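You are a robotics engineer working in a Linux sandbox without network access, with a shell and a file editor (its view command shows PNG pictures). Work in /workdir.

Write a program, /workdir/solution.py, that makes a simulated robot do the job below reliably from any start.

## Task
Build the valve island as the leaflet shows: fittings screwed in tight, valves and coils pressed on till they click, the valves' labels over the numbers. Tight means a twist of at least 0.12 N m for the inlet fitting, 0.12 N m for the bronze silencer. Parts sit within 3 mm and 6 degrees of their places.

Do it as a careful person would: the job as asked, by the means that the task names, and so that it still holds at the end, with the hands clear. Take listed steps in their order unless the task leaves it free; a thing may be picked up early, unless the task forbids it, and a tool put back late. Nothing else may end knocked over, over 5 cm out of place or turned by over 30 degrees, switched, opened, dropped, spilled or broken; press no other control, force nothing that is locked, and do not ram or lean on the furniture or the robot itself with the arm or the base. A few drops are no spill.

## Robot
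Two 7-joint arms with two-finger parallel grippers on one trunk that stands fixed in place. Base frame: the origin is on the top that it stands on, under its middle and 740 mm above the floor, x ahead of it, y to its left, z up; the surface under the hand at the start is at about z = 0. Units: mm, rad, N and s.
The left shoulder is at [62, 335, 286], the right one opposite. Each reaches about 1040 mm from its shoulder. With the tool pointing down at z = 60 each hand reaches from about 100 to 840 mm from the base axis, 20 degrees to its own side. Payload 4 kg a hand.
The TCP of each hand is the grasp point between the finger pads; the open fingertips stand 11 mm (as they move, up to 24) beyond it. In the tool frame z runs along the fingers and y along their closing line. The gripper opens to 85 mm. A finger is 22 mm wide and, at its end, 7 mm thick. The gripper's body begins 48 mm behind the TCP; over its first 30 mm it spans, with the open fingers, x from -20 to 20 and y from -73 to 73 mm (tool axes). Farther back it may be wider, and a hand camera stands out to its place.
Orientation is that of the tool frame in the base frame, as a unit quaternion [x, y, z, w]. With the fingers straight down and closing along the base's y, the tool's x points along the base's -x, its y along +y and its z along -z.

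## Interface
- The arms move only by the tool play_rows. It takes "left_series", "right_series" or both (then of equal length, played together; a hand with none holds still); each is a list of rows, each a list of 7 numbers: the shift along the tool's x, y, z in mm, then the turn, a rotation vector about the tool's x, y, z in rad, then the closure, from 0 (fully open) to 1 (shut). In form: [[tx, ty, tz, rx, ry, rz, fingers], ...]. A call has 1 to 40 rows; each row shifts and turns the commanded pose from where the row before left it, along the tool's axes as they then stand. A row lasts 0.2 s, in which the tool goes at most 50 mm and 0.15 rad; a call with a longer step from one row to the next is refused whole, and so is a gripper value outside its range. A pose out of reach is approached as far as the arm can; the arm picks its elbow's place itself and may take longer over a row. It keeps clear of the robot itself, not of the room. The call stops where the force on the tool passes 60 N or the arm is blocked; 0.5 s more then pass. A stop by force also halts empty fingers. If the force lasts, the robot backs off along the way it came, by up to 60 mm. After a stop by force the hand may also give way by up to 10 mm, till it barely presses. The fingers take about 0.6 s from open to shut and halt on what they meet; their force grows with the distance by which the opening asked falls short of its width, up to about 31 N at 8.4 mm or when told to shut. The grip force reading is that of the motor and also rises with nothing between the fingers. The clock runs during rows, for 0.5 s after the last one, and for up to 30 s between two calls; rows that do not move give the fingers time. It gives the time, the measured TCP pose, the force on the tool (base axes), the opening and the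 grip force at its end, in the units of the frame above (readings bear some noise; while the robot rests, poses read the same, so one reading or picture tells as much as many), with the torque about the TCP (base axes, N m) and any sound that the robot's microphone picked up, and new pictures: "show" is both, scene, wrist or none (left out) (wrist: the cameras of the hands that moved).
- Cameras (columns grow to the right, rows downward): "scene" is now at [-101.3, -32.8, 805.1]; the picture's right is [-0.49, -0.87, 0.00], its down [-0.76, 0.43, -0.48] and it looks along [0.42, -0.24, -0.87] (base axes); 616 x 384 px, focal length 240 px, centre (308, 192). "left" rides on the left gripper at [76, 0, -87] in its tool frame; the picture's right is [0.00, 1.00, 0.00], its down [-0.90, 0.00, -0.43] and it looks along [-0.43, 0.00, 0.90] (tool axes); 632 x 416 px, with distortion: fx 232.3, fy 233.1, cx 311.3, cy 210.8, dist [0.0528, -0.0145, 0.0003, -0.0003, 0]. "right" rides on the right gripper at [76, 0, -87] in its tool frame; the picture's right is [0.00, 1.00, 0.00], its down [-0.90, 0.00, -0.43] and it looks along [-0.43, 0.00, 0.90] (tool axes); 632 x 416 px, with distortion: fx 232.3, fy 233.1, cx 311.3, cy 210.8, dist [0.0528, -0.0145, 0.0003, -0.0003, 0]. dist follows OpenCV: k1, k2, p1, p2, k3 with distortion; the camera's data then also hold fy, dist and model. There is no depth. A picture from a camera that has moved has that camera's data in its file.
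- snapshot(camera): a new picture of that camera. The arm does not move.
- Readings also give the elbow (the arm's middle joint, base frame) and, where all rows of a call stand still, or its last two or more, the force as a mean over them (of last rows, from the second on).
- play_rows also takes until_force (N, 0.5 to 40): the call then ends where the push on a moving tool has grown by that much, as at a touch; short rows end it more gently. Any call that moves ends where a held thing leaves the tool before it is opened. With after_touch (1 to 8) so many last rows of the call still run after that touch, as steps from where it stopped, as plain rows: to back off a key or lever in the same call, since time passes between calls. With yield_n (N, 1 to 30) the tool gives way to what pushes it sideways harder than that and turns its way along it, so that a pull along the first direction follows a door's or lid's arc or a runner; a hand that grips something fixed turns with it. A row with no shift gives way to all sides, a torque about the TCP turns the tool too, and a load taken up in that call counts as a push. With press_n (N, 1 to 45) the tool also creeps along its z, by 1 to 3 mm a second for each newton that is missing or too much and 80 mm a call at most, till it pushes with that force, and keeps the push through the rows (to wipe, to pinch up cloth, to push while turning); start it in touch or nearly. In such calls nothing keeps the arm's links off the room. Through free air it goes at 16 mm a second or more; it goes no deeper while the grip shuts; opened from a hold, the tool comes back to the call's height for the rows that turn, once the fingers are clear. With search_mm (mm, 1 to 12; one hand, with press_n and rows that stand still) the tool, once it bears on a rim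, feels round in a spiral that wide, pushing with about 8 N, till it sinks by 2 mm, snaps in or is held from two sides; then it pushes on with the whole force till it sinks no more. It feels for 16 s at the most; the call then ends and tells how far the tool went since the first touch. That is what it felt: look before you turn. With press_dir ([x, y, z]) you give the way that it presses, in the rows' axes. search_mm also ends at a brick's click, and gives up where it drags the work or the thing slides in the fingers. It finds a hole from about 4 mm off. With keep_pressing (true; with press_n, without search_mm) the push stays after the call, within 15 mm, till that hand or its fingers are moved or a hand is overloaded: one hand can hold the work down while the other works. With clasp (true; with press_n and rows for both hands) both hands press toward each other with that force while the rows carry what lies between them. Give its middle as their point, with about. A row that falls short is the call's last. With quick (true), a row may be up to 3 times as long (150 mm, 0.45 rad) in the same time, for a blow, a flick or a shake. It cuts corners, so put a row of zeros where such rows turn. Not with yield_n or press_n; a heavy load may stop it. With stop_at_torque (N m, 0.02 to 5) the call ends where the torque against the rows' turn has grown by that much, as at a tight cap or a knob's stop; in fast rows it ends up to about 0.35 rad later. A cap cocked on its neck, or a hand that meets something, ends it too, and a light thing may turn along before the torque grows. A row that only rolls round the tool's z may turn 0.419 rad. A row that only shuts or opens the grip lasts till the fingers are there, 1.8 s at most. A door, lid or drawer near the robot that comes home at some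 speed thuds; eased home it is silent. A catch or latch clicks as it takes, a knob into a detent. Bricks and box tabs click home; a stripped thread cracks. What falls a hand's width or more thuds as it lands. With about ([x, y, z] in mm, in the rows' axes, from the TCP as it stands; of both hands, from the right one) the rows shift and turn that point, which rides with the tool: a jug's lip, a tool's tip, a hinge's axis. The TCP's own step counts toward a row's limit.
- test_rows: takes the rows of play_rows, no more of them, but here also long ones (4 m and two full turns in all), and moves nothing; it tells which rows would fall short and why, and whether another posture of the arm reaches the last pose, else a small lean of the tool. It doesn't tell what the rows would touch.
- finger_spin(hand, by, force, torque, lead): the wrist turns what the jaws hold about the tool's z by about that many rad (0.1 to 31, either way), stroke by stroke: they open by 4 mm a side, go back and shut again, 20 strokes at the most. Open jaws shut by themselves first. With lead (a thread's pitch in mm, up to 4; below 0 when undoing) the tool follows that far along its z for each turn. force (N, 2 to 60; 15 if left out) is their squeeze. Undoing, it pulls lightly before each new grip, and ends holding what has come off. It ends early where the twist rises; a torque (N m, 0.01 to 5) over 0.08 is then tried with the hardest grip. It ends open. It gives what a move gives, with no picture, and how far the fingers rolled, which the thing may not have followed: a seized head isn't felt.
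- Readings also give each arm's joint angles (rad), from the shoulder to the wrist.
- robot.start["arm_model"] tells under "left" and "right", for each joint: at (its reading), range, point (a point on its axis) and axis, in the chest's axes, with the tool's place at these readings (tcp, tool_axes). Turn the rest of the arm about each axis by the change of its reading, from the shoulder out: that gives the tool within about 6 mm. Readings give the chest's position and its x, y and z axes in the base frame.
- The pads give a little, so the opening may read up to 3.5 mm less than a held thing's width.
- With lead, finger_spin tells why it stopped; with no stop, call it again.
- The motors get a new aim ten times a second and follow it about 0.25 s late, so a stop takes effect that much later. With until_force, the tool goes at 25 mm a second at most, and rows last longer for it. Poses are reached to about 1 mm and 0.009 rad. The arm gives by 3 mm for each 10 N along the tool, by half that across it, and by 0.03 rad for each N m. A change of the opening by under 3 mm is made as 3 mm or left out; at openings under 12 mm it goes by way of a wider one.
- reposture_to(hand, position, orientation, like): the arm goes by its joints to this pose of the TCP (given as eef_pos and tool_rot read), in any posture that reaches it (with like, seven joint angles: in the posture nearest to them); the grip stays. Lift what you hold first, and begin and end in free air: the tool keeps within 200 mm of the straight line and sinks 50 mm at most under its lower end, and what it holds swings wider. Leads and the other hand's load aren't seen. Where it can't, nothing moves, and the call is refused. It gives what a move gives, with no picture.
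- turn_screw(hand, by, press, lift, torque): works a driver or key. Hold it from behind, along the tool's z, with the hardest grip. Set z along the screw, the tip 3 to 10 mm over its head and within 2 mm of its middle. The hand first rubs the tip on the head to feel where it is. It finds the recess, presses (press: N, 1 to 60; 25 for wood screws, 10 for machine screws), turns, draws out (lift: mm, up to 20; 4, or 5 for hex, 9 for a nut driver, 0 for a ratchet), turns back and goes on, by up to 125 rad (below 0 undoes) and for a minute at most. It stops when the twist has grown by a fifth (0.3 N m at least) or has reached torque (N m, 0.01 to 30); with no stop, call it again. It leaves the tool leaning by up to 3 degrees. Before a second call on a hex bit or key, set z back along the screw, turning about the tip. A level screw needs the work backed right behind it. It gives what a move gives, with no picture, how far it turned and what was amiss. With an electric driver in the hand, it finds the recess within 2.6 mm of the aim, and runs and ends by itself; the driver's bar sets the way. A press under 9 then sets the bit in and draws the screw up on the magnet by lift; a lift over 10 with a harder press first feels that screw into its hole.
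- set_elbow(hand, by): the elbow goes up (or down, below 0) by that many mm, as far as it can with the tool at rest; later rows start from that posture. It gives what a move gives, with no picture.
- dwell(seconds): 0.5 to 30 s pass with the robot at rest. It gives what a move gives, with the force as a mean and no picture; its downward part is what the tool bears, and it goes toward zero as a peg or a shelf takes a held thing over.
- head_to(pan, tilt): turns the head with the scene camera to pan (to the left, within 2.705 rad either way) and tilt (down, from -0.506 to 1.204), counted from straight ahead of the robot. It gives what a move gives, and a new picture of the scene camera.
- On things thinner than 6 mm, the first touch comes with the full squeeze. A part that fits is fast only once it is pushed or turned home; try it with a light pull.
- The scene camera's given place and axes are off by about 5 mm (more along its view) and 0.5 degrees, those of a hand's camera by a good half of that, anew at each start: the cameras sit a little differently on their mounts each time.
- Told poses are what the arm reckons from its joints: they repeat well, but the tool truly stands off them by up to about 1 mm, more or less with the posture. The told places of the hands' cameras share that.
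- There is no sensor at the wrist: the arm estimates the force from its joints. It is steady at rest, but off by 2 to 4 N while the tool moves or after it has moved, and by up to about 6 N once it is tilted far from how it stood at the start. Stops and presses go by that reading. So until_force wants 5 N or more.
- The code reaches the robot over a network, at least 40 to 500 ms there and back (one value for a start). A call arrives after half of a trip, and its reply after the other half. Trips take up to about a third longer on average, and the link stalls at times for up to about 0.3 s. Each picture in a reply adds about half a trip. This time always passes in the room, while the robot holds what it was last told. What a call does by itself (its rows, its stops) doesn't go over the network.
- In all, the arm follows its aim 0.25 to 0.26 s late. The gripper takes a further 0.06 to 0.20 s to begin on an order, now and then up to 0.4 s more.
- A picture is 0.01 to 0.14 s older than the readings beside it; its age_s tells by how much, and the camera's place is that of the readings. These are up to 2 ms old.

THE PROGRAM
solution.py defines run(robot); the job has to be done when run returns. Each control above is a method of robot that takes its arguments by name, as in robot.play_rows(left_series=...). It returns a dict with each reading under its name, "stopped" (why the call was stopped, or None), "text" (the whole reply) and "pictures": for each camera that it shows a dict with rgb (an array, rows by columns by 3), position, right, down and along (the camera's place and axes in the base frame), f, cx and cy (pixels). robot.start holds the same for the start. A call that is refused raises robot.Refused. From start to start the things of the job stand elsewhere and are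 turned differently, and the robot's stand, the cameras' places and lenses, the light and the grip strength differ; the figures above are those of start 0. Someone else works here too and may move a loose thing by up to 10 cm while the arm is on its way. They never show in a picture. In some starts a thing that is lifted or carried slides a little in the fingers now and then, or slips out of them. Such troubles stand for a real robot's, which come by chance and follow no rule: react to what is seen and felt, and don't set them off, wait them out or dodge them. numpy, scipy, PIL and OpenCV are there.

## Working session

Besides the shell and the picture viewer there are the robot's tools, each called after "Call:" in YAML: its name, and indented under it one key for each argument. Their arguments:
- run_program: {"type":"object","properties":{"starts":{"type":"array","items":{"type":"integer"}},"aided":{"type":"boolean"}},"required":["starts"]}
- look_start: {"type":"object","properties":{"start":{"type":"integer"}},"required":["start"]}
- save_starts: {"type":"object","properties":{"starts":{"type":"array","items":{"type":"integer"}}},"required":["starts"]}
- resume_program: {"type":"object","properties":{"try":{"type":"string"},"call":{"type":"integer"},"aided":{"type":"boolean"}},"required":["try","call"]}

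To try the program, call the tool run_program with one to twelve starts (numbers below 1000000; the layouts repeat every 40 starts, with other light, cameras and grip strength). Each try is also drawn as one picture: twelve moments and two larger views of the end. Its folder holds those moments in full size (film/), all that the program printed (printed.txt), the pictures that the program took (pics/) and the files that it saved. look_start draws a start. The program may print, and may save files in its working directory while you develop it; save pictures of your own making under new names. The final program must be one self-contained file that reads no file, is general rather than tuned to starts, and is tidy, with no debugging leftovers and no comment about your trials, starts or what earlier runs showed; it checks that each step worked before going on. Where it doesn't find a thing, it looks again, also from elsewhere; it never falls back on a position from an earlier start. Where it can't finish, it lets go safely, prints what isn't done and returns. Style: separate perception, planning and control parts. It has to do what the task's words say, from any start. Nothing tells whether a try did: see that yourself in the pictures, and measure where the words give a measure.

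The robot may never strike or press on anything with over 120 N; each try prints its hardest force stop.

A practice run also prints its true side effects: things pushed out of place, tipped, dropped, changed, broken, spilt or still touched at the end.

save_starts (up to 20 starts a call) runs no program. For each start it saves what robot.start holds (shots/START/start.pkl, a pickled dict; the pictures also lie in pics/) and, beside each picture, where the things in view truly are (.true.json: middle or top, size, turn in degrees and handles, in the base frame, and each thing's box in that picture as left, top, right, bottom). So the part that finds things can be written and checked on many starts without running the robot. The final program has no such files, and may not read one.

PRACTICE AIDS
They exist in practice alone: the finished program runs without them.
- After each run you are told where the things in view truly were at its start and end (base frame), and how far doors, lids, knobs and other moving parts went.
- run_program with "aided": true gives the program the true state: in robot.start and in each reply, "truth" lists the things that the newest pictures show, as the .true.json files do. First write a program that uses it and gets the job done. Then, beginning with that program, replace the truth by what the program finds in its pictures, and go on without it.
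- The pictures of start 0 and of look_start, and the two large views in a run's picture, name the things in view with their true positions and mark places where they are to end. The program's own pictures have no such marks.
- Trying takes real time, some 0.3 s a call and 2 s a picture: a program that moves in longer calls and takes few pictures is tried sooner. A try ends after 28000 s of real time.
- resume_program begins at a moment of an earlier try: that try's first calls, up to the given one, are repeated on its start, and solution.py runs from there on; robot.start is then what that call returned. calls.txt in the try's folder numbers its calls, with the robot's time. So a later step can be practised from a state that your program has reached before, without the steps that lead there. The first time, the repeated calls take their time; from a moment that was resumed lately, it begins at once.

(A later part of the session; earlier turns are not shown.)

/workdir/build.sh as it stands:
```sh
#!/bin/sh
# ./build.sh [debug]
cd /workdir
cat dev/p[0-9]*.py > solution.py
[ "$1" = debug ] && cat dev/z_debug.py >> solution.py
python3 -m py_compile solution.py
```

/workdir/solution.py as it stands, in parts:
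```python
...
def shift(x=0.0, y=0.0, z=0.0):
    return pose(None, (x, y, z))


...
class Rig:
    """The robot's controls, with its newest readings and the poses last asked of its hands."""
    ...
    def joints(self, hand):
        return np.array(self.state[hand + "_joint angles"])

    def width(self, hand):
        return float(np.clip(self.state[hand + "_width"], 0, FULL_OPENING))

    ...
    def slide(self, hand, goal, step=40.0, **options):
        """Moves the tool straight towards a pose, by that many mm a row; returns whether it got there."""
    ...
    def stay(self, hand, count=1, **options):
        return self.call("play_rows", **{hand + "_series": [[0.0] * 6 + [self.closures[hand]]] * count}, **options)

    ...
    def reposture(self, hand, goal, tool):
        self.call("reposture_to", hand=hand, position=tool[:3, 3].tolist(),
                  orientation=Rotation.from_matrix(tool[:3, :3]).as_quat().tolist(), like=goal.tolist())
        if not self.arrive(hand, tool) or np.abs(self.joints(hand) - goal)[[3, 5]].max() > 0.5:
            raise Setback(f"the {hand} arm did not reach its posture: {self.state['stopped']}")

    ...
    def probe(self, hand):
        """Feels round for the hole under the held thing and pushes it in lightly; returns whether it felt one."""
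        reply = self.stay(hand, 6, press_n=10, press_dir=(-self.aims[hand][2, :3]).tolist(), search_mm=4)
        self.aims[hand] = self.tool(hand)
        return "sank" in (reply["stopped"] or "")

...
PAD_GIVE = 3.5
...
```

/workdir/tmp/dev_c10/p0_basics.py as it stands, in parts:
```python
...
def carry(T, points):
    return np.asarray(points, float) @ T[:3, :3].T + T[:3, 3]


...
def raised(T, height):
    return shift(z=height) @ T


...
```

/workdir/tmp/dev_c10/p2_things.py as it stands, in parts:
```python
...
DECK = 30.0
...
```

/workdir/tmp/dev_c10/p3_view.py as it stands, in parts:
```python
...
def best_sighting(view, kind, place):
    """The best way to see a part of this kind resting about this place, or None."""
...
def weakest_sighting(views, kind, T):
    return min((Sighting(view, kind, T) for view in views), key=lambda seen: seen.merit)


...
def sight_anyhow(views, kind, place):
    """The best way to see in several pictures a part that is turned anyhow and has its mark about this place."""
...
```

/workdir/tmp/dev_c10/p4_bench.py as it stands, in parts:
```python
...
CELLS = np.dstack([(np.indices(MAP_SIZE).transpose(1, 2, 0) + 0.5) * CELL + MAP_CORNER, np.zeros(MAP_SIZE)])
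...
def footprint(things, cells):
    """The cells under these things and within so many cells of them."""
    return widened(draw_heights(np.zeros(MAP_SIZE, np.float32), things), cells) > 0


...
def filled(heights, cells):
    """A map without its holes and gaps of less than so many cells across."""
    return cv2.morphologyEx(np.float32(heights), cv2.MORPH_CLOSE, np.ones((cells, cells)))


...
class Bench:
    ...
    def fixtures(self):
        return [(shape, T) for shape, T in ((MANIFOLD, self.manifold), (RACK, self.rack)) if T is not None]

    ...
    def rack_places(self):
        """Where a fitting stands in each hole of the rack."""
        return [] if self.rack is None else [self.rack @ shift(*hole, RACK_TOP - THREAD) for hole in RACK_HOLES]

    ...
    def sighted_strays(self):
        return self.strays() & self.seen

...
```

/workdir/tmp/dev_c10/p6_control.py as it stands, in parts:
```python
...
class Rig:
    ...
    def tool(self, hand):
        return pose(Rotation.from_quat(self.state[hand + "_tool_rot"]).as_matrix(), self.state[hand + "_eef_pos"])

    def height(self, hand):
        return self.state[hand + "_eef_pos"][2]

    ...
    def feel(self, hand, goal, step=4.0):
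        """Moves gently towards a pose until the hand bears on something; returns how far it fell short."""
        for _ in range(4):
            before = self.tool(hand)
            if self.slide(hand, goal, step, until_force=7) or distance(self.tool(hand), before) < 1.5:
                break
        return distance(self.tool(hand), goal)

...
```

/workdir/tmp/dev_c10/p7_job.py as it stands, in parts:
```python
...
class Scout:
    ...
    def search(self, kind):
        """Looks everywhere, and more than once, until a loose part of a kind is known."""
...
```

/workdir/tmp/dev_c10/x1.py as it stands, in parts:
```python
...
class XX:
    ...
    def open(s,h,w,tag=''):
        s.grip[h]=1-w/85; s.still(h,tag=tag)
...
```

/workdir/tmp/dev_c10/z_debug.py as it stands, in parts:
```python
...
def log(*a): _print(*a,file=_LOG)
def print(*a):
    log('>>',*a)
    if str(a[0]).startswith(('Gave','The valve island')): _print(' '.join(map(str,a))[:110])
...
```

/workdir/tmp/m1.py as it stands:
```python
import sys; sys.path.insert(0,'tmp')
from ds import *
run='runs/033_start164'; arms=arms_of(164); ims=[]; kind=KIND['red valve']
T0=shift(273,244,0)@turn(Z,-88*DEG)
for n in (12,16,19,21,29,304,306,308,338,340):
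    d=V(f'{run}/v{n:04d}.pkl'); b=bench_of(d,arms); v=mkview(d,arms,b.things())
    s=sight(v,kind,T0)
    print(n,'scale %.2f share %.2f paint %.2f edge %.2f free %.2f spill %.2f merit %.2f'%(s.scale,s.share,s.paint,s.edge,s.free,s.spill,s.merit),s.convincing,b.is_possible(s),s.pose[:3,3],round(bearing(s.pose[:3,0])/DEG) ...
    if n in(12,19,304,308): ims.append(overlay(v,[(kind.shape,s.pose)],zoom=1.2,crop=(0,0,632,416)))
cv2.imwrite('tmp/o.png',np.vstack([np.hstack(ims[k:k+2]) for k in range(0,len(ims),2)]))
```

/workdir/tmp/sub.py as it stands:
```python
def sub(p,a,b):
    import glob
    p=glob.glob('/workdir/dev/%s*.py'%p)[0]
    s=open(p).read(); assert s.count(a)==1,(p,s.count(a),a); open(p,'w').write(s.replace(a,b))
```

View /workdir/tmp/o.png

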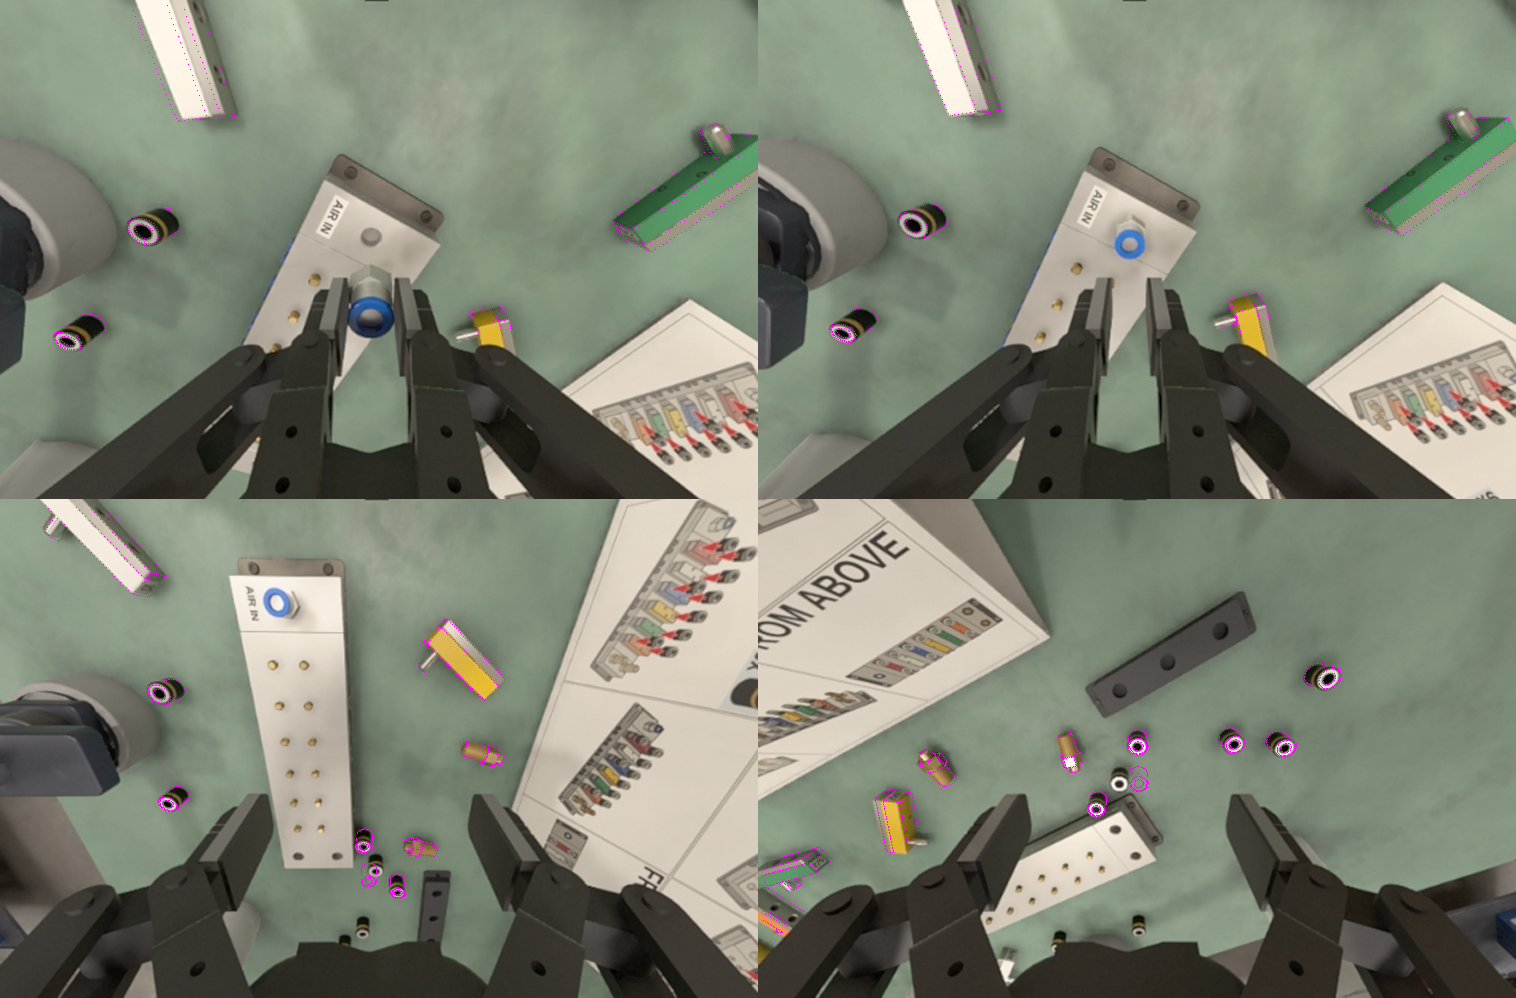

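```bash
cd /workdir && export OMP_NUM_THREADS=1; cat > tmp/ed7.py <<'E'
import sys; sys.path.insert(0,'tmp')
from sub import sub
sub('p4','''        mat = filled(self.bare, 9) > 0
''','''        fixtures = footprint(self.fixtures(), 0)
        mat = (filled(self.bare | fixtures, 9) > 0) & ~fixtures
''')
sub('p4','''    def obstacles(self):
''','''    def hiding_places(self):
        """Where a part may rest on something: on the island, on the rack, and where most unknown things lie."""
        count, blobs = cv2.connectedComponents(np.uint8(self.sighted_strays()))
        strays = sorted((CELLS[blobs == k] for k in range(1, count)), key=len, reverse=True)
        return ([carry(self.manifold, (0, y, DECK + 15)) for y in (-85, 85)]
                + [hole[:3, 3] for hole in self.rack_places()[1:2]] + [cells.mean(0) + 15 * Z for cells in strays[:4]])

    def obstacles(self):
''')
sub('p4','''        """Looks in pictures from different sides for a part that has fallen on to the things about a place.
''','''        """Looks in pictures from different sides for a part that lies on or against the things about a place.
''')
sub('p4','''        sightings = [sight_anyhow(views, kind, place) for place in places]
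''','''        sightings = [sight_anyhow(views, kind, place) for place in places]
        sightings += [weakest_sighting(views, kind, seen.pose)
                      for seen in (best_sighting(views[0], kind, place) for place in places) if seen]
''')
sub('p7','''        """Looks for a missing part where something unknown lies, then on the island and the rack."""''',
'''        """Looks for a missing part where something unknown lies, then from two sides where it may hide."""''')
sub('p7','''        halves = [carry(bench.manifold, (0, y, DECK + 15)) for y in (-85, 85)]
        for place in halves + [hole[:3, 3] for hole in bench.rack_places()[1:2]]:
''','''        for place in bench.hiding_places():
''')
sub('p6','''    def press(self, hand, pushes):
''','''    def tug(self, hand):
        """Pulls lightly upward; returns whether the held thing is caught fast."""
        return self.feel(hand, raised(self.tool(hand), 10), 2) > 5

    def press(self, hand, pushes):
''')
sub('p7','''        if rig.height(hand) - home > allowance:
''','''        if rig.height(hand) - home > allowance and not rig.tug(hand):
''')
sub('p7','''max(130 - rig.height(hand), 0)), 20)
            if not rig.state["stopped"]:''','''max(130 - rig.height(hand), 0)), 5, until_force=25)
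            if not rig.state["stopped"]:''')
E
python3 tmp/ed7.py && awk 'length>120{print FILENAME": "FNR}' dev/p*.py; ./build.sh debug; python3 tmp/m1.py | cut -c1-150 | head -4; cat tmp/r1.py
python3 - <<'E'
import re,glob
import numpy as np
rows=[]
for f in sorted(glob.glob('runs/03[23]*/log.txt')):
    L=open(f).read().split('\n')
    for i,l in enumerate(L):
        m=re.match(r'PUT (inlet fitting|silencer) \[.*?\] z.* tool \[(.*?)\] .* (inlet fitting|silencer \d)$',l)
        if m:
            home=float(m.group(2).split()[2]); zs=[]
            for k in L[i+3:i+9]:
                mm=re.search(r'play . \[(.*?)\] w .*?(until_force|search_mm)',k)
                if mm: zs.append(('P' if mm.group(2)[0]=='s' else '')+'%.1f'%(float(mm.group(1).split()[2])-home)+('S' if 'sank' in k else ''))
            ih=re.search(r'\[(.*?)\]',L[i-2]); 
            rows.append(m.group(1)[0]+' '+' '.join(zs[-2:])+' ih'+(ih.group(1).split()[2] if ih else ''))
print(' | '.join(rows))
E
```

```text
12 scale 1.18 share 0.69 paint 0.90 edge 0.63 free 0.78 spill 0.00 merit 0.45 True True [273.24 245.26   0.  ] -90 area True clutter 0.0
16 scale 1.58 share 0.24 paint 0.95 edge 0.58 free 0.94 spill 0.00 merit 0.51 False True [271.7  244.35   0.  ] -87 area True clutter 0.0
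19 scale 0.83 share 0.00 paint 0.00 edge 0.00 free 0.75 spill 0.00 merit 0.00 False True [273. 244.   0.] -88 area True clutter 0.0
21 scale 1.38 share 0.81 paint 0.94 edge 0.49 free 0.89 spill 0.00 merit 0.41 True True [273.29 243.46   0.  ] -88 area True clutter 0.0
import sys; sys.path.insert(0,'/workdir/tmp')
from ds import *
import json
R=L('tmp/ds.pkl')
def scene(run):
    f=sorted(glob.glob(run+'/pics/*_scene.json'))[-1]; j=json.load(open(f)); j['rgb']=cv2.imread(f[:-4]+'png')[...,::-1]; return j
def one(r):
    arms=arms_of(r['s']); b=Bench(body_of(arms)); t0=time.process_time(); o=''
    pic=scene(r['run']); d=V(r['fs'][0])
    b.carve(View(pic,told_camera(pic),b.robot_body[1:]+[l for h,a in arms.items() for l in a.outline(a.parked(d['joints'][h]),12)]))
    b.manifold=r['M']; bad=[]
    for k,f in enumerate(r['fs']):
        v=mkview(V(f),arms); b.absorb(v); o+='%d%s '%(len(b.parts),'' if b.rack is not None else 'r')
    for p in b.parts:
        e=min([(np.linalg.norm((p.middle-t['c'])[:2]),p.pose[:3,2]@t['T'][:3,2]) for t in r['things'] if t['name']==p.kind.name],default=(99,0))
        if (e[0]>6 or e[1]<0.98) and not (p.kind is SILENCER and e[0]>20): bad.append((p.kind.name,p.middle.round().tolist(),round(float(e[0]),1),round(float(e[1]),2),round(float(p.merit),2)))
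    print(r['s'],o,'cpu %.0f'%(time.process_time()-t0),[k.name for k in b.missing()],bad,'min merit %.2f'%min(p.merit for p in b.parts),flush=True)
from multiprocessing import Pool
cv2.setNumThreads(1)
Pool(2).map(one,R)Traceback (most recent call last):
  File "<stdin>", line 14, in <module>
IndexError: list index out of range
```

```bash
cd /workdir && python3 - <<'E'
import re,glob
import numpy as np
rows=[]
for f in sorted(glob.glob('runs/03[23]*/log.txt')):
    L=open(f).read().split('\n')
    for i,l in enumerate(L):
        m=re.match(r'PUT (inlet fitting|silencer) \[.*?\] z.* tool \[(.*?)\] .* (inlet fitting|silencer \d)$',l)
        if m:
            home=float(m.group(2).split()[2]); zs=[]
            for k in L[i+3:i+9]:
                mm=re.search(r'play . \[(.*?)\] w .*?(until_force|search_mm)',k)
                if mm: zs.append(('P' if mm.group(2)[0]=='s' else '')+'%.1f'%(float(mm.group(1).split()[2])-home)+('S' if 'sank' in k else ''))
            ih=[k for k in L[i-4:i] if 'in hand' in k]
            rows.append(m.group(1)[0]+' '+' '.join(zs[-2:])+' ih'+(re.search(r'\[(.*?)\]',ih[-1]).group(1).split()[2] if ih else ''))
print(' | '.join(rows))
E
```

```text
i 4.6 4.5 ih-0.4 | s 5.2 5.2 ih0.4 | s 5.3 5.2 ih-1. | i 5.0 4.9 ih-0.6 | s 5.6 P5.5S ih-0.7 | s 5.0 5.0 ih-0.4 | i 5.9 P6.0S ih0. | s 5.6 P5.1S ih0.2 | s 5.2 5.2 ih0.1 | i 6.5 P4.5 ih-1.8 | s 4.9 4.9 ih-0.2 | s 4.1 4.1 ih0.2 | i 5.0 5.0 ih-0.6 | s 4.6 4.6 ih0.2 | s 5.0 5.0 ih-0.3 | i 8.7 P5.4S ih-1. | s 4.2 4.2 ih0.1 | s 4.2 4.2 ih-0.1 | i 5.4 5.4 ih-0.8 | s 5.1 3.8 ih0.5 | s 4.2 4.2 ih0.1 | i 4.9 4.9 ih0.1 | s 5.2 5.2 ih-1. | s 5.9 P3.3S ih0.6 | i 5.9 P5.6S ih-1.4 | s 5.0 5.0 ih-0.4 | s 5.7 P3.6 ih-0.4 | i 5.0 5.0 ih-0.3 | s 4.9 4.9 ih-0.4 | s 3.2 3.2 ih1. | i 5.0 5.0 ih-0.1 | s 5.2 5.2 ih0.2 | s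 4.9 4.9 ih-0.6 | i 5.0 5.0 ih-0.9 | s 4.7 4.7 ih-0.1 | i 6.1 P5.7S ih-0.9 | s 6.7 P4.0S ih-0.1 | s 6.0 P5.8S ih0.6 | i 5.8 P3.9 ih0. | s 4.2 4.1 ih0.3 | s 3.7 3.6 ih0.5 | i 4.8 4.8 ih-0.3 | s 4.3 4.2 ih0.2 | s 4.7 4.7 ih0.2 | i 5.1 5.1 ih-0.4 | s 5.1 5.1 ih0.6 | s 5.0 4.9 ih-0.2 | i 5.1 5.1 ih-0.6 | s 4.2 4.1 ih0.1 | s 4.0 4.0 ih0.5 | i 5.5 P4.3 ih-0.9 | s 4.7 4.7 ih-0.4 | s 5.5 P4.7S ih-1.3 | i 5.1 5.1 ih0.3 | s 5.0 5.0 ih-0.6 | s 3.8 3.8 ih0.8 | i 7.4 P6.9 ih2.6 | s 5.1 5.1 ih-0.8 | s 6.5 5.4 ih-1. | i 5.3 5.3 ih-0.7 | s 4.5 4.5 ih0.1 | s 5.1 5.1 ih0.3 | i 5.3 5.3 ih-0.7 | s 4.0 4.0 ih0.1 | s 5.0 5.0 ih0.2 | i 5.3 5.3 ih-0.6 | s 3.9 3.9 ih0.6 | s 3.6 3.6 ih0.7 | i  ih-0.8 | s 5.3 5.3 ih-0.5 | s 5.8 P4.3 ih-0.
```

```bash
cd /workdir && cat > tmp/ed8.py <<'E'
import sys; sys.path.insert(0,'tmp')
from sub import sub
sub('p6','''        """Pulls lightly upward; returns whether the held thing is caught fast."""
        return self.feel(hand, raised(self.tool(hand), 10), 2) > 5
''','''        """Pulls lightly upward and eases off again; returns whether the held thing is caught fast."""
        start, low = self.aims[hand], self.height(hand)
        self.slide(hand, raised(start, 7), 2)
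        is_fast, self.aims[hand] = self.height(hand) - low < 3, raised(start, 7)
        self.slide(hand, start, 2)
        return is_fast
''')
E
python3 tmp/ed8.py; ./build.sh debug; cat >> solution.py <<'E'

def run(robot):
    rig=Rig.__new__(Rig); rig.robot,rig.state,rig.sounds=robot,robot.start,[]
    rig.aims={'right':rig.tool('right')}; rig.closures={'right':1.0}
    _print(rig.tug('right'))
    rig.aims['right']=rig.tool('right')
    rig.slide('right',raised(rig.aims['right'],60),5,until_force=25); _print(rig.state['stopped'],rig.height('right'),rig.width('right'))
    _print(open('log.txt').read())
E
```

```text
(no output)
```

Call:
resume_program:
  try: "033_start174"
  call: 86

```text
start 174: the program ran to its end; ended at 244 s after 3 calls; force stops 0; side effects: air inlet is still touched; picture: runs/034_start174/film.png
truly, at the start (base frame, mm): red valve middle [243.0, 315.0, 10.0], turned 69.0 degrees; white valve middle [60.0, 154.0, 10.0], turned 135.0 degrees; blue valve middle [464.0, 400.0, 10.0], turned -173.0 degrees; yellow valve middle [369.0, 58.0, 10.0], turned 147.0 degrees; green valve middle [384.0, 245.0, 10.0], turned 85.0 degrees; orange valve middle [351.0, 357.0, 10.0], turned 42.0 degrees; solenoid coil middle [44.0, -96.0, 11.0], turned 110.0 degrees; solenoid coil middle [320.0, -249.0, 11.0], turned -129.0 degrees; solenoid coil middle [270.0, -341.0, 11.0], turned 40.0 degrees; solenoid coil middle [273.0, -165.0, 11.0], turned -70.0 degrees; solenoid coil middle [525.0, -397.0, 11.0], turned -135.0 degrees; solenoid coil middle [290.0, -443.0, 11.0], turned -107.0 degrees; solenoid coil middle [238.0, -386.0, 11.0], turned 32.0 degrees; solenoid coil middle [77.0, 35.0, 11.0], turned 110.0 degrees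; solenoid coil middle [244.0, -284.0, 11.0], turned 74.0 degrees; inlet fitting middle [183.0, -264.0, 12.0], turned 150.0 degrees
truly, at the end (base frame, mm): red valve middle [243.0, 315.0, 10.0], turned 69.0 degrees; white valve middle [60.0, 154.0, 10.0], turned 135.0 degrees; blue valve middle [464.0, 400.0, 10.0], turned -173.0 degrees; yellow valve middle [369.0, 58.0, 10.0], turned 147.0 degrees; green valve middle [384.0, 245.0, 10.0], turned 85.0 degrees; orange valve middle [351.0, 357.0, 10.0], turned 42.0 degrees; solenoid coil middle [44.0, -96.0, 11.0], turned 110.0 degrees; solenoid coil middle [320.0, -249.0, 11.0], turned -129.0 degrees; solenoid coil middle [270.0, -341.0, 11.0], turned 40.0 degrees; solenoid coil middle [273.0, -165.0, 11.0], turned -70.0 degrees; solenoid coil middle [525.0, -397.0, 11.0], turned -135.0 degrees; solenoid coil middle [238.0, -386.0, 11.0], turned 32.0 degrees; solenoid coil middle [77.0, 35.0, 11.0], turned 110.0 degrees; solenoid coil middle [290.0, -208.0, 11.0], turned 64.0 degrees; inlet fitting middle [219.0, 111.0, 102.0], turned -81.0 degrees; bronze silencer middle [349.0, -177.0, 11.0], turned -16.0 degrees
False
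None 121.0 22.7
  1 239 play r [219.5 109.6  67.2] w 22.7 F [-0.7, -0.2, -1.0]
  2 241 play r [218.7 110.9  66.8] w 22.7 F [-1.6, -2.4, 10.7]
  3 244 play r [218.7 110.1 121. ] w 22.7 F [-0.8, -1.2, -1.3] {'until_force': 25}
```

```bash
cd /workdir && grep -h -B1 -A3 "search_mm" runs/03[23]*/log.txt | cut -c1-150 | grep -v "^--" | awk '/search_mm/{n++} n<=9' ; cat runs/034_start174/calls.txt | tail -5; ls runs/034_start174
```

```text
  128 407 play r [ 290.5 -172.3   62.3] w 22.9 F [-0.8, 1.8, 1.2] {'until_force': 7} stopped in row 2 (right hand): the force on the tool changed by a
  129 415 play r [ 289.3 -173.1   62.2] w 22.9 F [-0.7, 1.6, -2.2] {'press_n': 10, 'search_mm': 4} stopped in row 6 (right hand): it sank and bears ag
  130 416 play r [ 289.3 -173.    62.1] w 30.4 F [-0.6, 1.5, -2.4]
  131 417 play r [ 289.3 -173.    62.1] w 30.4 F [-0.6, 1.6, -2.5]
  132 482 fing r [ 289.8 -172.4   60.4] w 34.4 F [0.3, 0.7, 0.4] {'torque': 0.2} {'fingers rolled': 16.581, 'strokes': 6} -2.974
  71 170 play r [265.9 112.5  62.9] w 22.8 F [0.4, 0.7, 1.0] {'until_force': 7} stopped in row 2 (right hand): the force on the tool changed by as muc
  72 178 play r [266.4 113.6  63. ] w 22.8 F [-0.4, -1.2, 0.4] {'press_n': 10, 'search_mm': 4} stopped in row 6 (right hand): it sank and bears again,
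  73 179 play r [266.4 113.6  62.9] w 30.4 F [-0.6, -0.8, -0.1]
  74 179 play r [266.4 113.6  62.9] w 30.4 F [-0.5, -0.8, 0.0]
  75 244 fing r [265.8 113.1  59. ] w 34.4 F [-0.1, -0.8, 0.7] {'torque': 0.2} {'fingers rolled': 17.977, 'strokes': 6} -2.801
  125 387 play l [ 289.8 -173.    62.3] w 22.8 F [-2.7, -1.1, 1.8] {'until_force': 7} stopped in row 2 (left hand): the force on the tool changed by a
  126 395 play l [ 289.9 -172.3   61.8] w 22.8 F [-0.6, 0.1, 2.4] {'press_n': 10, 'search_mm': 4} stopped in row 6 (left hand): it sank and bears agai
  127 396 play l [ 289.9 -172.2   61.6] w 30.4 F [-0.7, 0.5, 1.6]
  128 397 play l [ 289.9 -172.3   61.8] w 30.4 F [-0.7, 0.3, 1.6]
  129 460 fing l [ 290.2 -172.1   59.3] w 34.4 F [-2.3, 0.0, 0.9] {'torque': 0.2} {'fingers rolled': 15.533, 'strokes': 6} 2.808
  103 285 play r [215.3 163.   62. ] w 22.7 F [1.1, -0.8, -0.8] {'until_force': 7} stopped in row 3 (right hand): the force on the tool changed by as 
  104 302 play r [215.4 163.7  60. ] w 22.7 F [-2.6, -12.3, 8.9] {'press_n': 10, 'search_mm': 4} {'the right tool went since the first touch': [0.1, 0
  105 304 play r [215.3 163.6  59.9] w 30.2 F [1.0, -0.4, -1.1]
  106 305 play r [216.6 167.8  58.7] w 31.3 F [0.3, -4.4, -0.2]
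  107 306 play r [216.4 165.6  62.7] w 30.2 F [0.8, 0.0, -2.6]
  140 491 play l [ 362.3 -214.5   39. ] w 22.7 F [2.7, 1.3, 2.1] {'until_force': 7} stopped in row 2 (left hand): the force on the tool changed by as 
  141 495 play l [ 362.4 -213.6   32.6] w 22.7 F [2.1, -0.6, 2.4] {'press_n': 10, 'search_mm': 4} stopped in row 6 (left hand): it sank and bears agai
  142 496 play l [ 362.4 -213.6   32.6] w 29.5 F [1.5, -0.8, 2.5]
  143 498 play l [ 302.7 -213.7   59.5] w 29.5 F [1.9, 0.0, 0.0]
  144 view l [ 251.3 -212.6  167.1] cpu 63
  204 719 play l [ 361.3 -215.3   40.9] w 22.7 F [2.1, -0.6, 1.4] {'until_force': 7} stopped in row 3 (left hand): the force on the tool changed by as
  205 726 play l [ 360.6 -213.5   32.9] w 22.3 F [0.1, 0.7, 1.1] {'press_n': 10, 'search_mm': 4} stopped in row 6 (left hand): it sank and bears again
  206 727 play l [ 360.6 -213.4   32.9] w 30.2 F [0.1, 0.4, 0.3]
  207 728 play l [ 301.  -214.6   59.5] w 30.2 F [1.1, -1.5, 1.6]
  208 view l [ 248.4 -214.6  166.5] cpu 84
  673 1705 play r [200.1  40.2 108.5] w 21.6 F [0.8, 0.8, -2.1] {'until_force': 7} stopped in row 3 (right hand): the force on the tool changed by as 
  674 1710 play r [196.5  40.1  88.9] w 21.6 F [1.4, 0.1, 0.5] {'press_n': 10, 'search_mm': 4} stopped in row 6 (right hand): it sank and bears again,
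  675 1712 play r [196.5  39.7  87.2] w 21.6 F [0.4, -2.4, 18.3] {'press_n': 18} {'heard': 'snap'}
  676 1714 play r [196.4  39.7  87.3] w 21.6 F [1.2, 0.7, 2.0] {'press_n': 3}
  677 1716 play r [196.5  39.8  85.4] w 28.4 F [1.0, 0.6, -1.0]
  43 121 play l [ 414.6 -218.3   45.8] w 18.4 F [-2.1, 2.0, 2.8] {'until_force': 7} stopped in row 3 (left hand): the force on the tool changed by as 
  44 138 play l [ 414.5 -215.5   45.3] w 18.0 F [-3.6, 2.8, 9.4] {'press_n': 10, 'search_mm': 4} {'the left tool went since the first touch': [0.4, 2.
  45 140 play l [ 414.5 -215.4   45. ] w 25.2 F [-1.2, 1.6, 0.8]
  46 141 play l [ 355.3 -210.9   67.4] w 25.2 F [-0.7, 0.5, -0.8]
  47 142 play l [ 354.8 -212.9   72.2] w 25.2 F [-2.1, 1.5, 0.4]
  69 190 play r [270.2 215.3  64.8] w 22.3 F [0.9, -0.3, -0.9] {'until_force': 7} stopped in row 3 (right hand): the force on the tool changed by as m
  70 200 play r [265.5 214.7  61.5] w 22.3 F [0.5, -2.4, 0.1] {'press_n': 10, 'search_mm': 4} stopped in row 6 (right hand): it sank and bears again, 
  71 201 play r [265.5 214.7  61.5] w 30.2 F [0.9, -2.3, 0.0]
  72 201 play r [265.4 214.8  62.8] w 30.2 F [0.2, -2.0, -0.9]
  73 264 fing r [266.  214.8  61.2] w 34.6 F [0.0, -0.2, -1.6] {'torque': 0.2} {'fingers rolled': 14.661, 'strokes': 6} -2.955
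  161 590 play r [ 441.9 -178.7   42.2] w 22.7 F [1.2, -1.8, 1.8] {'until_force': 7} stopped in row 2 (right hand): the force on the tool changed by a
85 220.7 s play_rows
86 237.8 s play_rows
87 239.3 s play_rows
88 240.7 s play_rows
89 243.9 s play_rows
calls.txt
film
film.png
log.txt
printed.txt
solution.py
```

```bash
cd /workdir && cat > tmp/ed9.py <<'E'
import sys; sys.path.insert(0,'tmp')
from sub import sub
sub('p6','''        """Feels round for the hole under the held thing and pushes it in lightly; returns whether it felt one."""
        reply = self.stay(hand, 6, press_n=10, press_dir=(-self.aims[hand][2, :3]).tolist(), search_mm=4)
        self.aims[hand] = self.tool(hand)
''','''        """Feels round for the hole under the held thing and pushes it in lightly; returns whether it felt one.

        A search that runs out of time leaves the arm strained, so it is eased off.
        """
        reply = self.stay(hand, 6, press_n=10, press_dir=(-self.aims[hand][2, :3]).tolist(), search_mm=4)
        tool = self.aims[hand] = self.tool(hand)
        if not reply["stopped"]:
            self.aims[hand] = tool @ shift(*(-ARM_GIVE * (reply[hand + "_contact_force"] @ tool[:3, :3])))
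            self.slide(hand, tool)
''')
sub('p2','''FULL_OPENING = 85
''','''FULL_OPENING, PAD_GIVE = 85, 3.5
ARM_GIVE = np.array([0.15, 0.15, 0.3])  # mm for each N, along the tool's axes
''')
sub('p7','''PAD_GIVE = 3.5
''','')
E
python3 tmp/ed9.py; ./build.sh debug; cat >> solution.py <<'E'

def run(robot):
    rig=Rig.__new__(Rig); rig.robot,rig.state,rig.sounds=robot,robot.start,[]
    rig.aims={'right':rig.tool('right')}; rig.closures={'right':1.0}
    _print(rig.state['right_eef_pos'],rig.state['right_contact_force'])
    _print(rig.probe('right'))
    _print(rig.tug('right'))
    rig.slide('right',raised(rig.aims['right'],60),5,until_force=25); _print(rig.state['stopped'],rig.height('right'),rig.width('right'))
    _print(open('log.txt').read())
E
```

```text
(no output)
```

Call:
resume_program:
  try: "033_start174"
  call: 85
  aided: true

```text
start 174: the program ran to its end; ended at 245 s after 5 calls; force stops 0; side effects: air inlet is still touched; picture: runs/035_start174/film.png
truly, at the start (base frame, mm): red valve middle [243.0, 315.0, 10.0], turned 69.0 degrees; white valve middle [60.0, 154.0, 10.0], turned 135.0 degrees; blue valve middle [464.0, 400.0, 10.0], turned -173.0 degrees; yellow valve middle [369.0, 58.0, 10.0], turned 147.0 degrees; green valve middle [384.0, 245.0, 10.0], turned 85.0 degrees; orange valve middle [351.0, 357.0, 10.0], turned 42.0 degrees; solenoid coil middle [44.0, -96.0, 11.0], turned 110.0 degrees; solenoid coil middle [320.0, -249.0, 11.0], turned -129.0 degrees; solenoid coil middle [270.0, -341.0, 11.0], turned 40.0 degrees; solenoid coil middle [273.0, -165.0, 11.0], turned -70.0 degrees; solenoid coil middle [525.0, -397.0, 11.0], turned -135.0 degrees; solenoid coil middle [290.0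, -443.0, 11.0], turned -107.0 degrees; solenoid coil middle [238.0, -386.0, 11.0], turned 32.0 degrees; solenoid coil middle [77.0, 35.0, 11.0], turned 110.0 degrees; solenoid coil middle [244.0, -284.0, 11.0], turned 74.0 degrees; inlet fitting middle [183.0, -264.0, 12.0], turned 150.0 degrees
truly, at the end (base frame, mm): red valve middle [243.0, 315.0, 10.0], turned 69.0 degrees; white valve middle [60.0, 154.0, 10.0], turned 135.0 degrees; blue valve middle [464.0, 400.0, 10.0], turned -173.0 degrees; yellow valve middle [369.0, 58.0, 10.0], turned 147.0 degrees; green valve middle [384.0, 245.0, 10.0], turned 85.0 degrees; orange valve middle [351.0, 357.0, 10.0], turned 42.0 degrees; solenoid coil middle [44.0, -96.0, 11.0], turned 110.0 degrees; solenoid coil middle [320.0, -249.0, 11.0], turned -129.0 degrees; solenoid coil middle [270.0, -341.0, 11.0], turned 40.0 degrees; solenoid coil middle [273.0, -165.0, 11.0], turned -70.0 degrees; solenoid coil middle [525.0, -397.0, 11.0], turned -135.0 degrees; solenoid coil middle [238.0, -386.0, 11.0], turned 32.0 degrees; solenoid coil middle [77.0, 35.0, 11.0], turned 110.0 degrees; solenoid coil middle [290.0, -208.0, 11.0], turned 64.0 degrees; inlet fitting middle [220.0, 114.0, 105.0], turned -79.0 degrees; bronze silencer middle [349.0, -177.0, 11.0], turned -16.0 degrees
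[215.1, 112.4, 65.5] [0.1, 0.1, 0.2]
False
False
None 123.9 22.7
  1 238 play r [215.6 112.4  64.2] w 22.7 F [-10.2, -6.3, 11.6] {'press_n': 10, 'search_mm': 4} {'the right tool went since the first touch': [0.4, 0.0, -1.2]}
  2 239 play r [215.5 112.5  64.2] w 22.7 F [-6.3, -2.3, 2.4]
  3 240 play r [220.3 113.1  71.1] w 22.7 F [-1.0, -1.2, -1.0]
  4 242 play r [220.3 113.6  66.9] w 22.7 F [-0.8, -3.2, 6.5]
  5 245 play r [220.6 112.8 123.9] w 22.7 F [0.0, -0.4, -2.1] {'until_force': 25}
```

```bash
cd /workdir && ./build.sh debug; cat >> solution.py <<'E'

def run(robot):
    rig=Rig.__new__(Rig); rig.robot,rig.state,rig.sounds=robot,robot.start,[]
    h='right'
    rig.aims={h:rig.tool(h)}; rig.closures={h:1.0}
    r=rig.stay(h, 6, press_n=10, press_dir=(-rig.aims[h][2, :3]).tolist(), search_mm=4)
    _print(r['text'][:1500])
    try: rig.reposture(h,rig.joints(h),rig.tool(h))
    except Setback as e: _print(e)
    rig.stay(h,3)
    _print(rig.tug(h))
    rig.slide(h,raised(rig.aims[h],60),5,until_force=25)
    _print(open('log.txt').read())
E
```

```text
(no output)
```

Call:
resume_program:
  try: "033_start174"
  call: 85
  aided: true

```text
start 174: the program ran to its end; ended at 246 s after 6 calls; force stops 0; side effects: air inlet is still touched; picture: runs/036_start174/film.png
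truly, at the start (base frame, mm): red valve middle [243.0, 315.0, 10.0], turned 69.0 degrees; white valve middle [60.0, 154.0, 10.0], turned 135.0 degrees; blue valve middle [464.0, 400.0, 10.0], turned -173.0 degrees; yellow valve middle [369.0, 58.0, 10.0], turned 147.0 degrees; green valve middle [384.0, 245.0, 10.0], turned 85.0 degrees; orange valve middle [351.0, 357.0, 10.0], turned 42.0 degrees; solenoid coil middle [44.0, -96.0, 11.0], turned 110.0 degrees; solenoid coil middle [320.0, -249.0, 11.0], turned -129.0 degrees; solenoid coil middle [270.0, -341.0, 11.0], turned 40.0 degrees; solenoid coil middle [273.0, -165.0, 11.0], turned -70.0 degrees; solenoid coil middle [525.0, -397.0, 11.0], turned -135.0 degrees; solenoid coil middle [290.0, -443.0, 11.0], turned -107.0 degrees; solenoid coil middle [238.0, -386.0, 11.0], turned 32.0 degrees; solenoid coil middle [77.0, 35.0, 11.0], turned 110.0 degrees; solenoid coil middle [244.0, -284.0, 11.0], turned 74.0 degrees; inlet fitting middle [183.0, -264.0, 12.0], turned 150.0 degrees
truly, at the end (base frame, mm): red valve middle [243.0, 315.0, 10.0], turned 69.0 degrees; white valve middle [60.0, 154.0, 10.0], turned 135.0 degrees; blue valve middle [464.0, 400.0, 10.0], turned -173.0 degrees; yellow valve middle [369.0, 58.0, 10.0], turned 147.0 degrees; green valve middle [384.0, 245.0, 10.0], turned 85.0 degrees; orange valve middle [351.0, 357.0, 10.0], turned 42.0 degrees; solenoid coil middle [44.0, -96.0, 11.0], turned 110.0 degrees; solenoid coil middle [320.0, -249.0, 11.0], turned -129.0 degrees; solenoid coil middle [270.0, -341.0, 11.0], turned 40.0 degrees; solenoid coil middle [273.0, -165.0, 11.0], turned -70.0 degrees; solenoid coil middle [525.0, -397.0, 11.0], turned -135.0 degrees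; solenoid coil middle [238.0, -386.0, 11.0], turned 32.0 degrees; solenoid coil middle [77.0, 35.0, 11.0], turned 110.0 degrees; solenoid coil middle [290.0, -208.0, 11.0], turned 64.0 degrees; inlet fitting middle [216.0, 113.0, 105.0], turned -79.0 degrees; bronze silencer middle [349.0, -177.0, 11.0], turned -16.0 degrees
time: 237.9
left_eef_pos: [-127.7, 600.8, 359.8]
left_tool_rot: [-0.695, 0.719, -0.001, 0.001]
left_contact_force: [0.1, -0.9, -0.6]
left_mean force: [0.1, -0.78, -0.66]
left_moment: [0.09, -0.06, 0.13]
left_width: 30.4
left_grip_force: 0.1
left_joint angles: [-1.902, 0.037, 0.295, 1.655, -0.012, 1.454, -2.478]
left_elbow: [49.0, 344.1, 706.1]
right_eef_pos: [215.6, 112.4, 64.2]
right_tool_rot: [0.483, 0.876, -0.002, -0.006]
right_contact_force: [-10.2, -6.3, 11.6]
right_mean force: [0.03, -1.22, 7.9]
right_moment: [0.06, 0.05, -0.1]
right_width: 22.7
right_grip_force: 40.5
right_joint angles: [1.169, 0.686, -0.08, 1.749, 0.059, 0.712, 0.857]
right_elbow: [168.9, -87.1, 612.0]
right joints allow a turn about the tool's z of: [4.189, -3.142]
the right tool went since the first touch: [0.4, 0.0, -1.2]
chest position: [0.2, 0.0, 286.0]
chest axes: [[1.0, 0.0, 0.0001], [0.0, 1.0, 0.0], [-0.0001, 0.0, 1.0]]
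head pan, tilt: [-0.065, 1.126]
False
  1 238 play r [215.6 112.4  64.2] w 22.7 F [-10.2, -6.3, 11.6] {'press_n': 10, 'search_mm': 4} {'the right tool went since the first touch': [0.4, 0.0, -1.2]}
  2 239 repo r [215.5 112.4  64.2] w 22.7 F [0.5, -0.5, 0.6]
  3 240 play r [215.5 112.4  64.2] w 22.7 F [0.1, -0.7, 0.4]
  4 242 play r [215.3 112.5  70.7] w 22.7 F [-0.7, -1.1, -1.3]
  5 243 play r [215.4 112.4  64.4] w 22.7 F [-0.5, 0.3, 0.7]
  6 246 play r [216.  112.3 124.2] w 22.7 F [-0.5, -0.8, -1.3] {'until_force': 25}
```

```bash
cd /workdir && cat > tmp/ed10.py <<'E'
import sys; sys.path.insert(0,'tmp')
from sub import sub
sub('p6','''        """Pulls lightly upward and eases off again; returns whether the held thing is caught fast."""
        start, low = self.aims[hand], self.height(hand)
        self.slide(hand, raised(start, 7), 2)
        is_fast, self.aims[hand] = self.height(hand) - low < 3, raised(start, 7)
        self.slide(hand, start, 2)
        return is_fast

''','')
sub('p6','''    def tug(self, hand):
''','')
sub('p6','''        A search that runs out of time leaves the arm strained, so it is eased off.
''','''        A search that runs out of time leaves the arm strained, so it is then aimed at where it is.
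''')
sub('p6','''        tool = self.aims[hand] = self.tool(hand)
        if not reply["stopped"]:
            self.aims[hand] = tool @ shift(*(-ARM_GIVE * (reply[hand + "_contact_force"] @ tool[:3, :3])))
            self.slide(hand, tool)
''','''        self.aims[hand] = self.tool(hand)
        if not reply["stopped"]:
            with suppress(Refusal):
                self.reposture(hand, self.joints(hand), self.tool(hand))
''')
sub('p2','''ARM_GIVE = np.array([0.15, 0.15, 0.3])  # mm for each N, along the tool's axes
''','')
sub('p7',''' > allowance and not rig.tug(hand):''',''' > allowance:''')
E
python3 tmp/ed10.py; ./build.sh debug; diff tmp/dev_c10/p6_control.py dev/p6_control.py; for s in 127 161 165 196; do echo == $s; grep -n -B4 -A2 "Setback: the \(red valve did not click\|fingers missed\|silencer is not where\|white valve is not where\)" runs/033_start$s/log.txt | cut -c1-190; done
```

```text
143c143,146
<         """Feels round for the hole under the held thing and pushes it in lightly; returns whether it felt one."""
---
>         """Feels round for the hole under the held thing and pushes it in lightly; returns whether it felt one.
> 
>         A search that runs out of time leaves the arm strained, so it is then aimed at where it is.
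>         """
145a149,151
>         if not reply["stopped"]:
>             with suppress(Refusal):
>                 self.reposture(hand, self.joints(hand), self.tool(hand))
== 127
412-  344 1074 play r [ 275.4 -338.5   74.1] w 20.1 F [-0.2, 11.9, 33.7] {'press_n': 34}
413-  345 1078 play r [ 276.3 -337.2   73.9] w 20.1 F [-5.3, -10.1, 31.0] {'press_n': 34}
414-  346 1083 play r [ 275.5 -336.6   73.8] w 20.1 F [8.8, -8.5, 31.2] {'press_n': 34}
415-  347 1086 play r [ 271.5 -334.6   72. ] w 20.1 F [-0.7, -1.9, 3.0] {'press_n': 3}
416:>> Setback: the red valve did not click
417-  348 1087 play r [ 272.2 -334.2  130. ] w 20.1 F [0.5, -0.7, -1.6]
418-  349 1088 repo r [ 274.9 -334.3  134.6] w 20.1 F [0.3, -1.0, -0.9]
== 161
466-  397 1243 play l [154.2 472.9  92.9] w 24.8 F [0.1, 1.5, -0.5]
467-  398 1246 play l [148.7 445.3  53.7] w 24.8 F [-0.6, 0.6, 1.1] {'until_force': 7}
468-  399 1248 play l [148.8 445.6  53.8] w 0.0 F [-0.6, 0.6, 1.1]
469-    forget yellow valve [171.5 427.1  23. ]
470:>> Setback: the fingers missed the yellow valve
471-  400 1249 play l [148.8 445.5  53.7] w 16.0 F [-0.6, 0.6, 1.1]
472-  401 1250 play l [154.6 474.2  94.6] w 16.0 F [-2.3, -0.3, -0.2]
== 165
333-  281 view l [153.3   3.8 167.1] cpu 102
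334-    forget white valve [106. 103.  10.]
335-    found [('white valve', 'l', [91.0, 50.0], 0.55)] doubted []
336-    forget white valve [106. 103.  10.]
337:>> Setback: the white valve is not where it was
338-  282 925 play l [168.9  -8.7  89.7] w 24.0 F [-1.4, 2.0, 0.1]
339-  283 view l [180.7 -27.2 196.1] cpu 104
== 196
203-  174 view l [ 317.2 -287.6  193.8] cpu 68
204-    forget silencer [ 374.5 -256.5   21.8]
205-    found [('silencer', 'l', [382.0, -355.0], 0.39)] doubted []
206-    forget silencer [ 374.5 -256.5   21.8]
207:>> Setback: the silencer is not where it was
208-  175 view l [ 317.2 -287.6  193.8] cpu 70
209-    found [('silencer', 'l', [386.0, -378.0], 0.39)] doubted [('silencer', [382.0, -355.0])]
```

```bash
cd /workdir && grep -h "TWIST" runs/033*/log.txt | awk '{if($2=="before"){b=$3}else{printf "%.2f/%.2f ", b,$3}}'; echo; grep -h "Setback" runs/033*/log.txt | grep -v "held thing left\|wants another" | cut -c1-220 | sort | uniq -c; grep -h END runs/033*/log.txt | tr '\n' ' '
```

```text
0.08/0.11 -0.02/0.31 -0.04/0.03 0.09/0.32 0.05/0.19 0.06/0.39 0.00/0.17 -0.34/0.01 -0.11/0.00 -0.05/0.16 0.13/0.25 0.19/0.35 0.10/0.21 0.11/0.37 0.09/0.29 -0.12/0.23 -0.19/0.10 -0.13/0.11 0.04/0.50 0.04/0.40 0.19/0.30 -0.21/0.07 0.17/0.31 0.04/0.63 -0.03/0.18 -0.02/0.31 -0.22/0.10 0.18/0.52 0.15/0.30 0.11/0.60 0.10/0.35 -0.09/-0.05 0.03/0.18 -0.06/0.20 -0.15/0.20 -0.21/0.07 
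      1 >> Setback: the fingers missed the yellow valve
      1 >> Setback: the inlet fitting did not get down to its place
      1 >> Setback: the red valve did not click
      1 >> Setback: the silencer has left the fingers
      1 >> Setback: the silencer is not where it was
      1 >> Setback: the white valve is not where it was
END cpu 193 END cpu 229 END cpu 242 END cpu 256 END cpu 202 END cpu 164 END cpu 181 END cpu 225 END cpu 162 END cpu 193 END cpu 187 END cpu 208 
```

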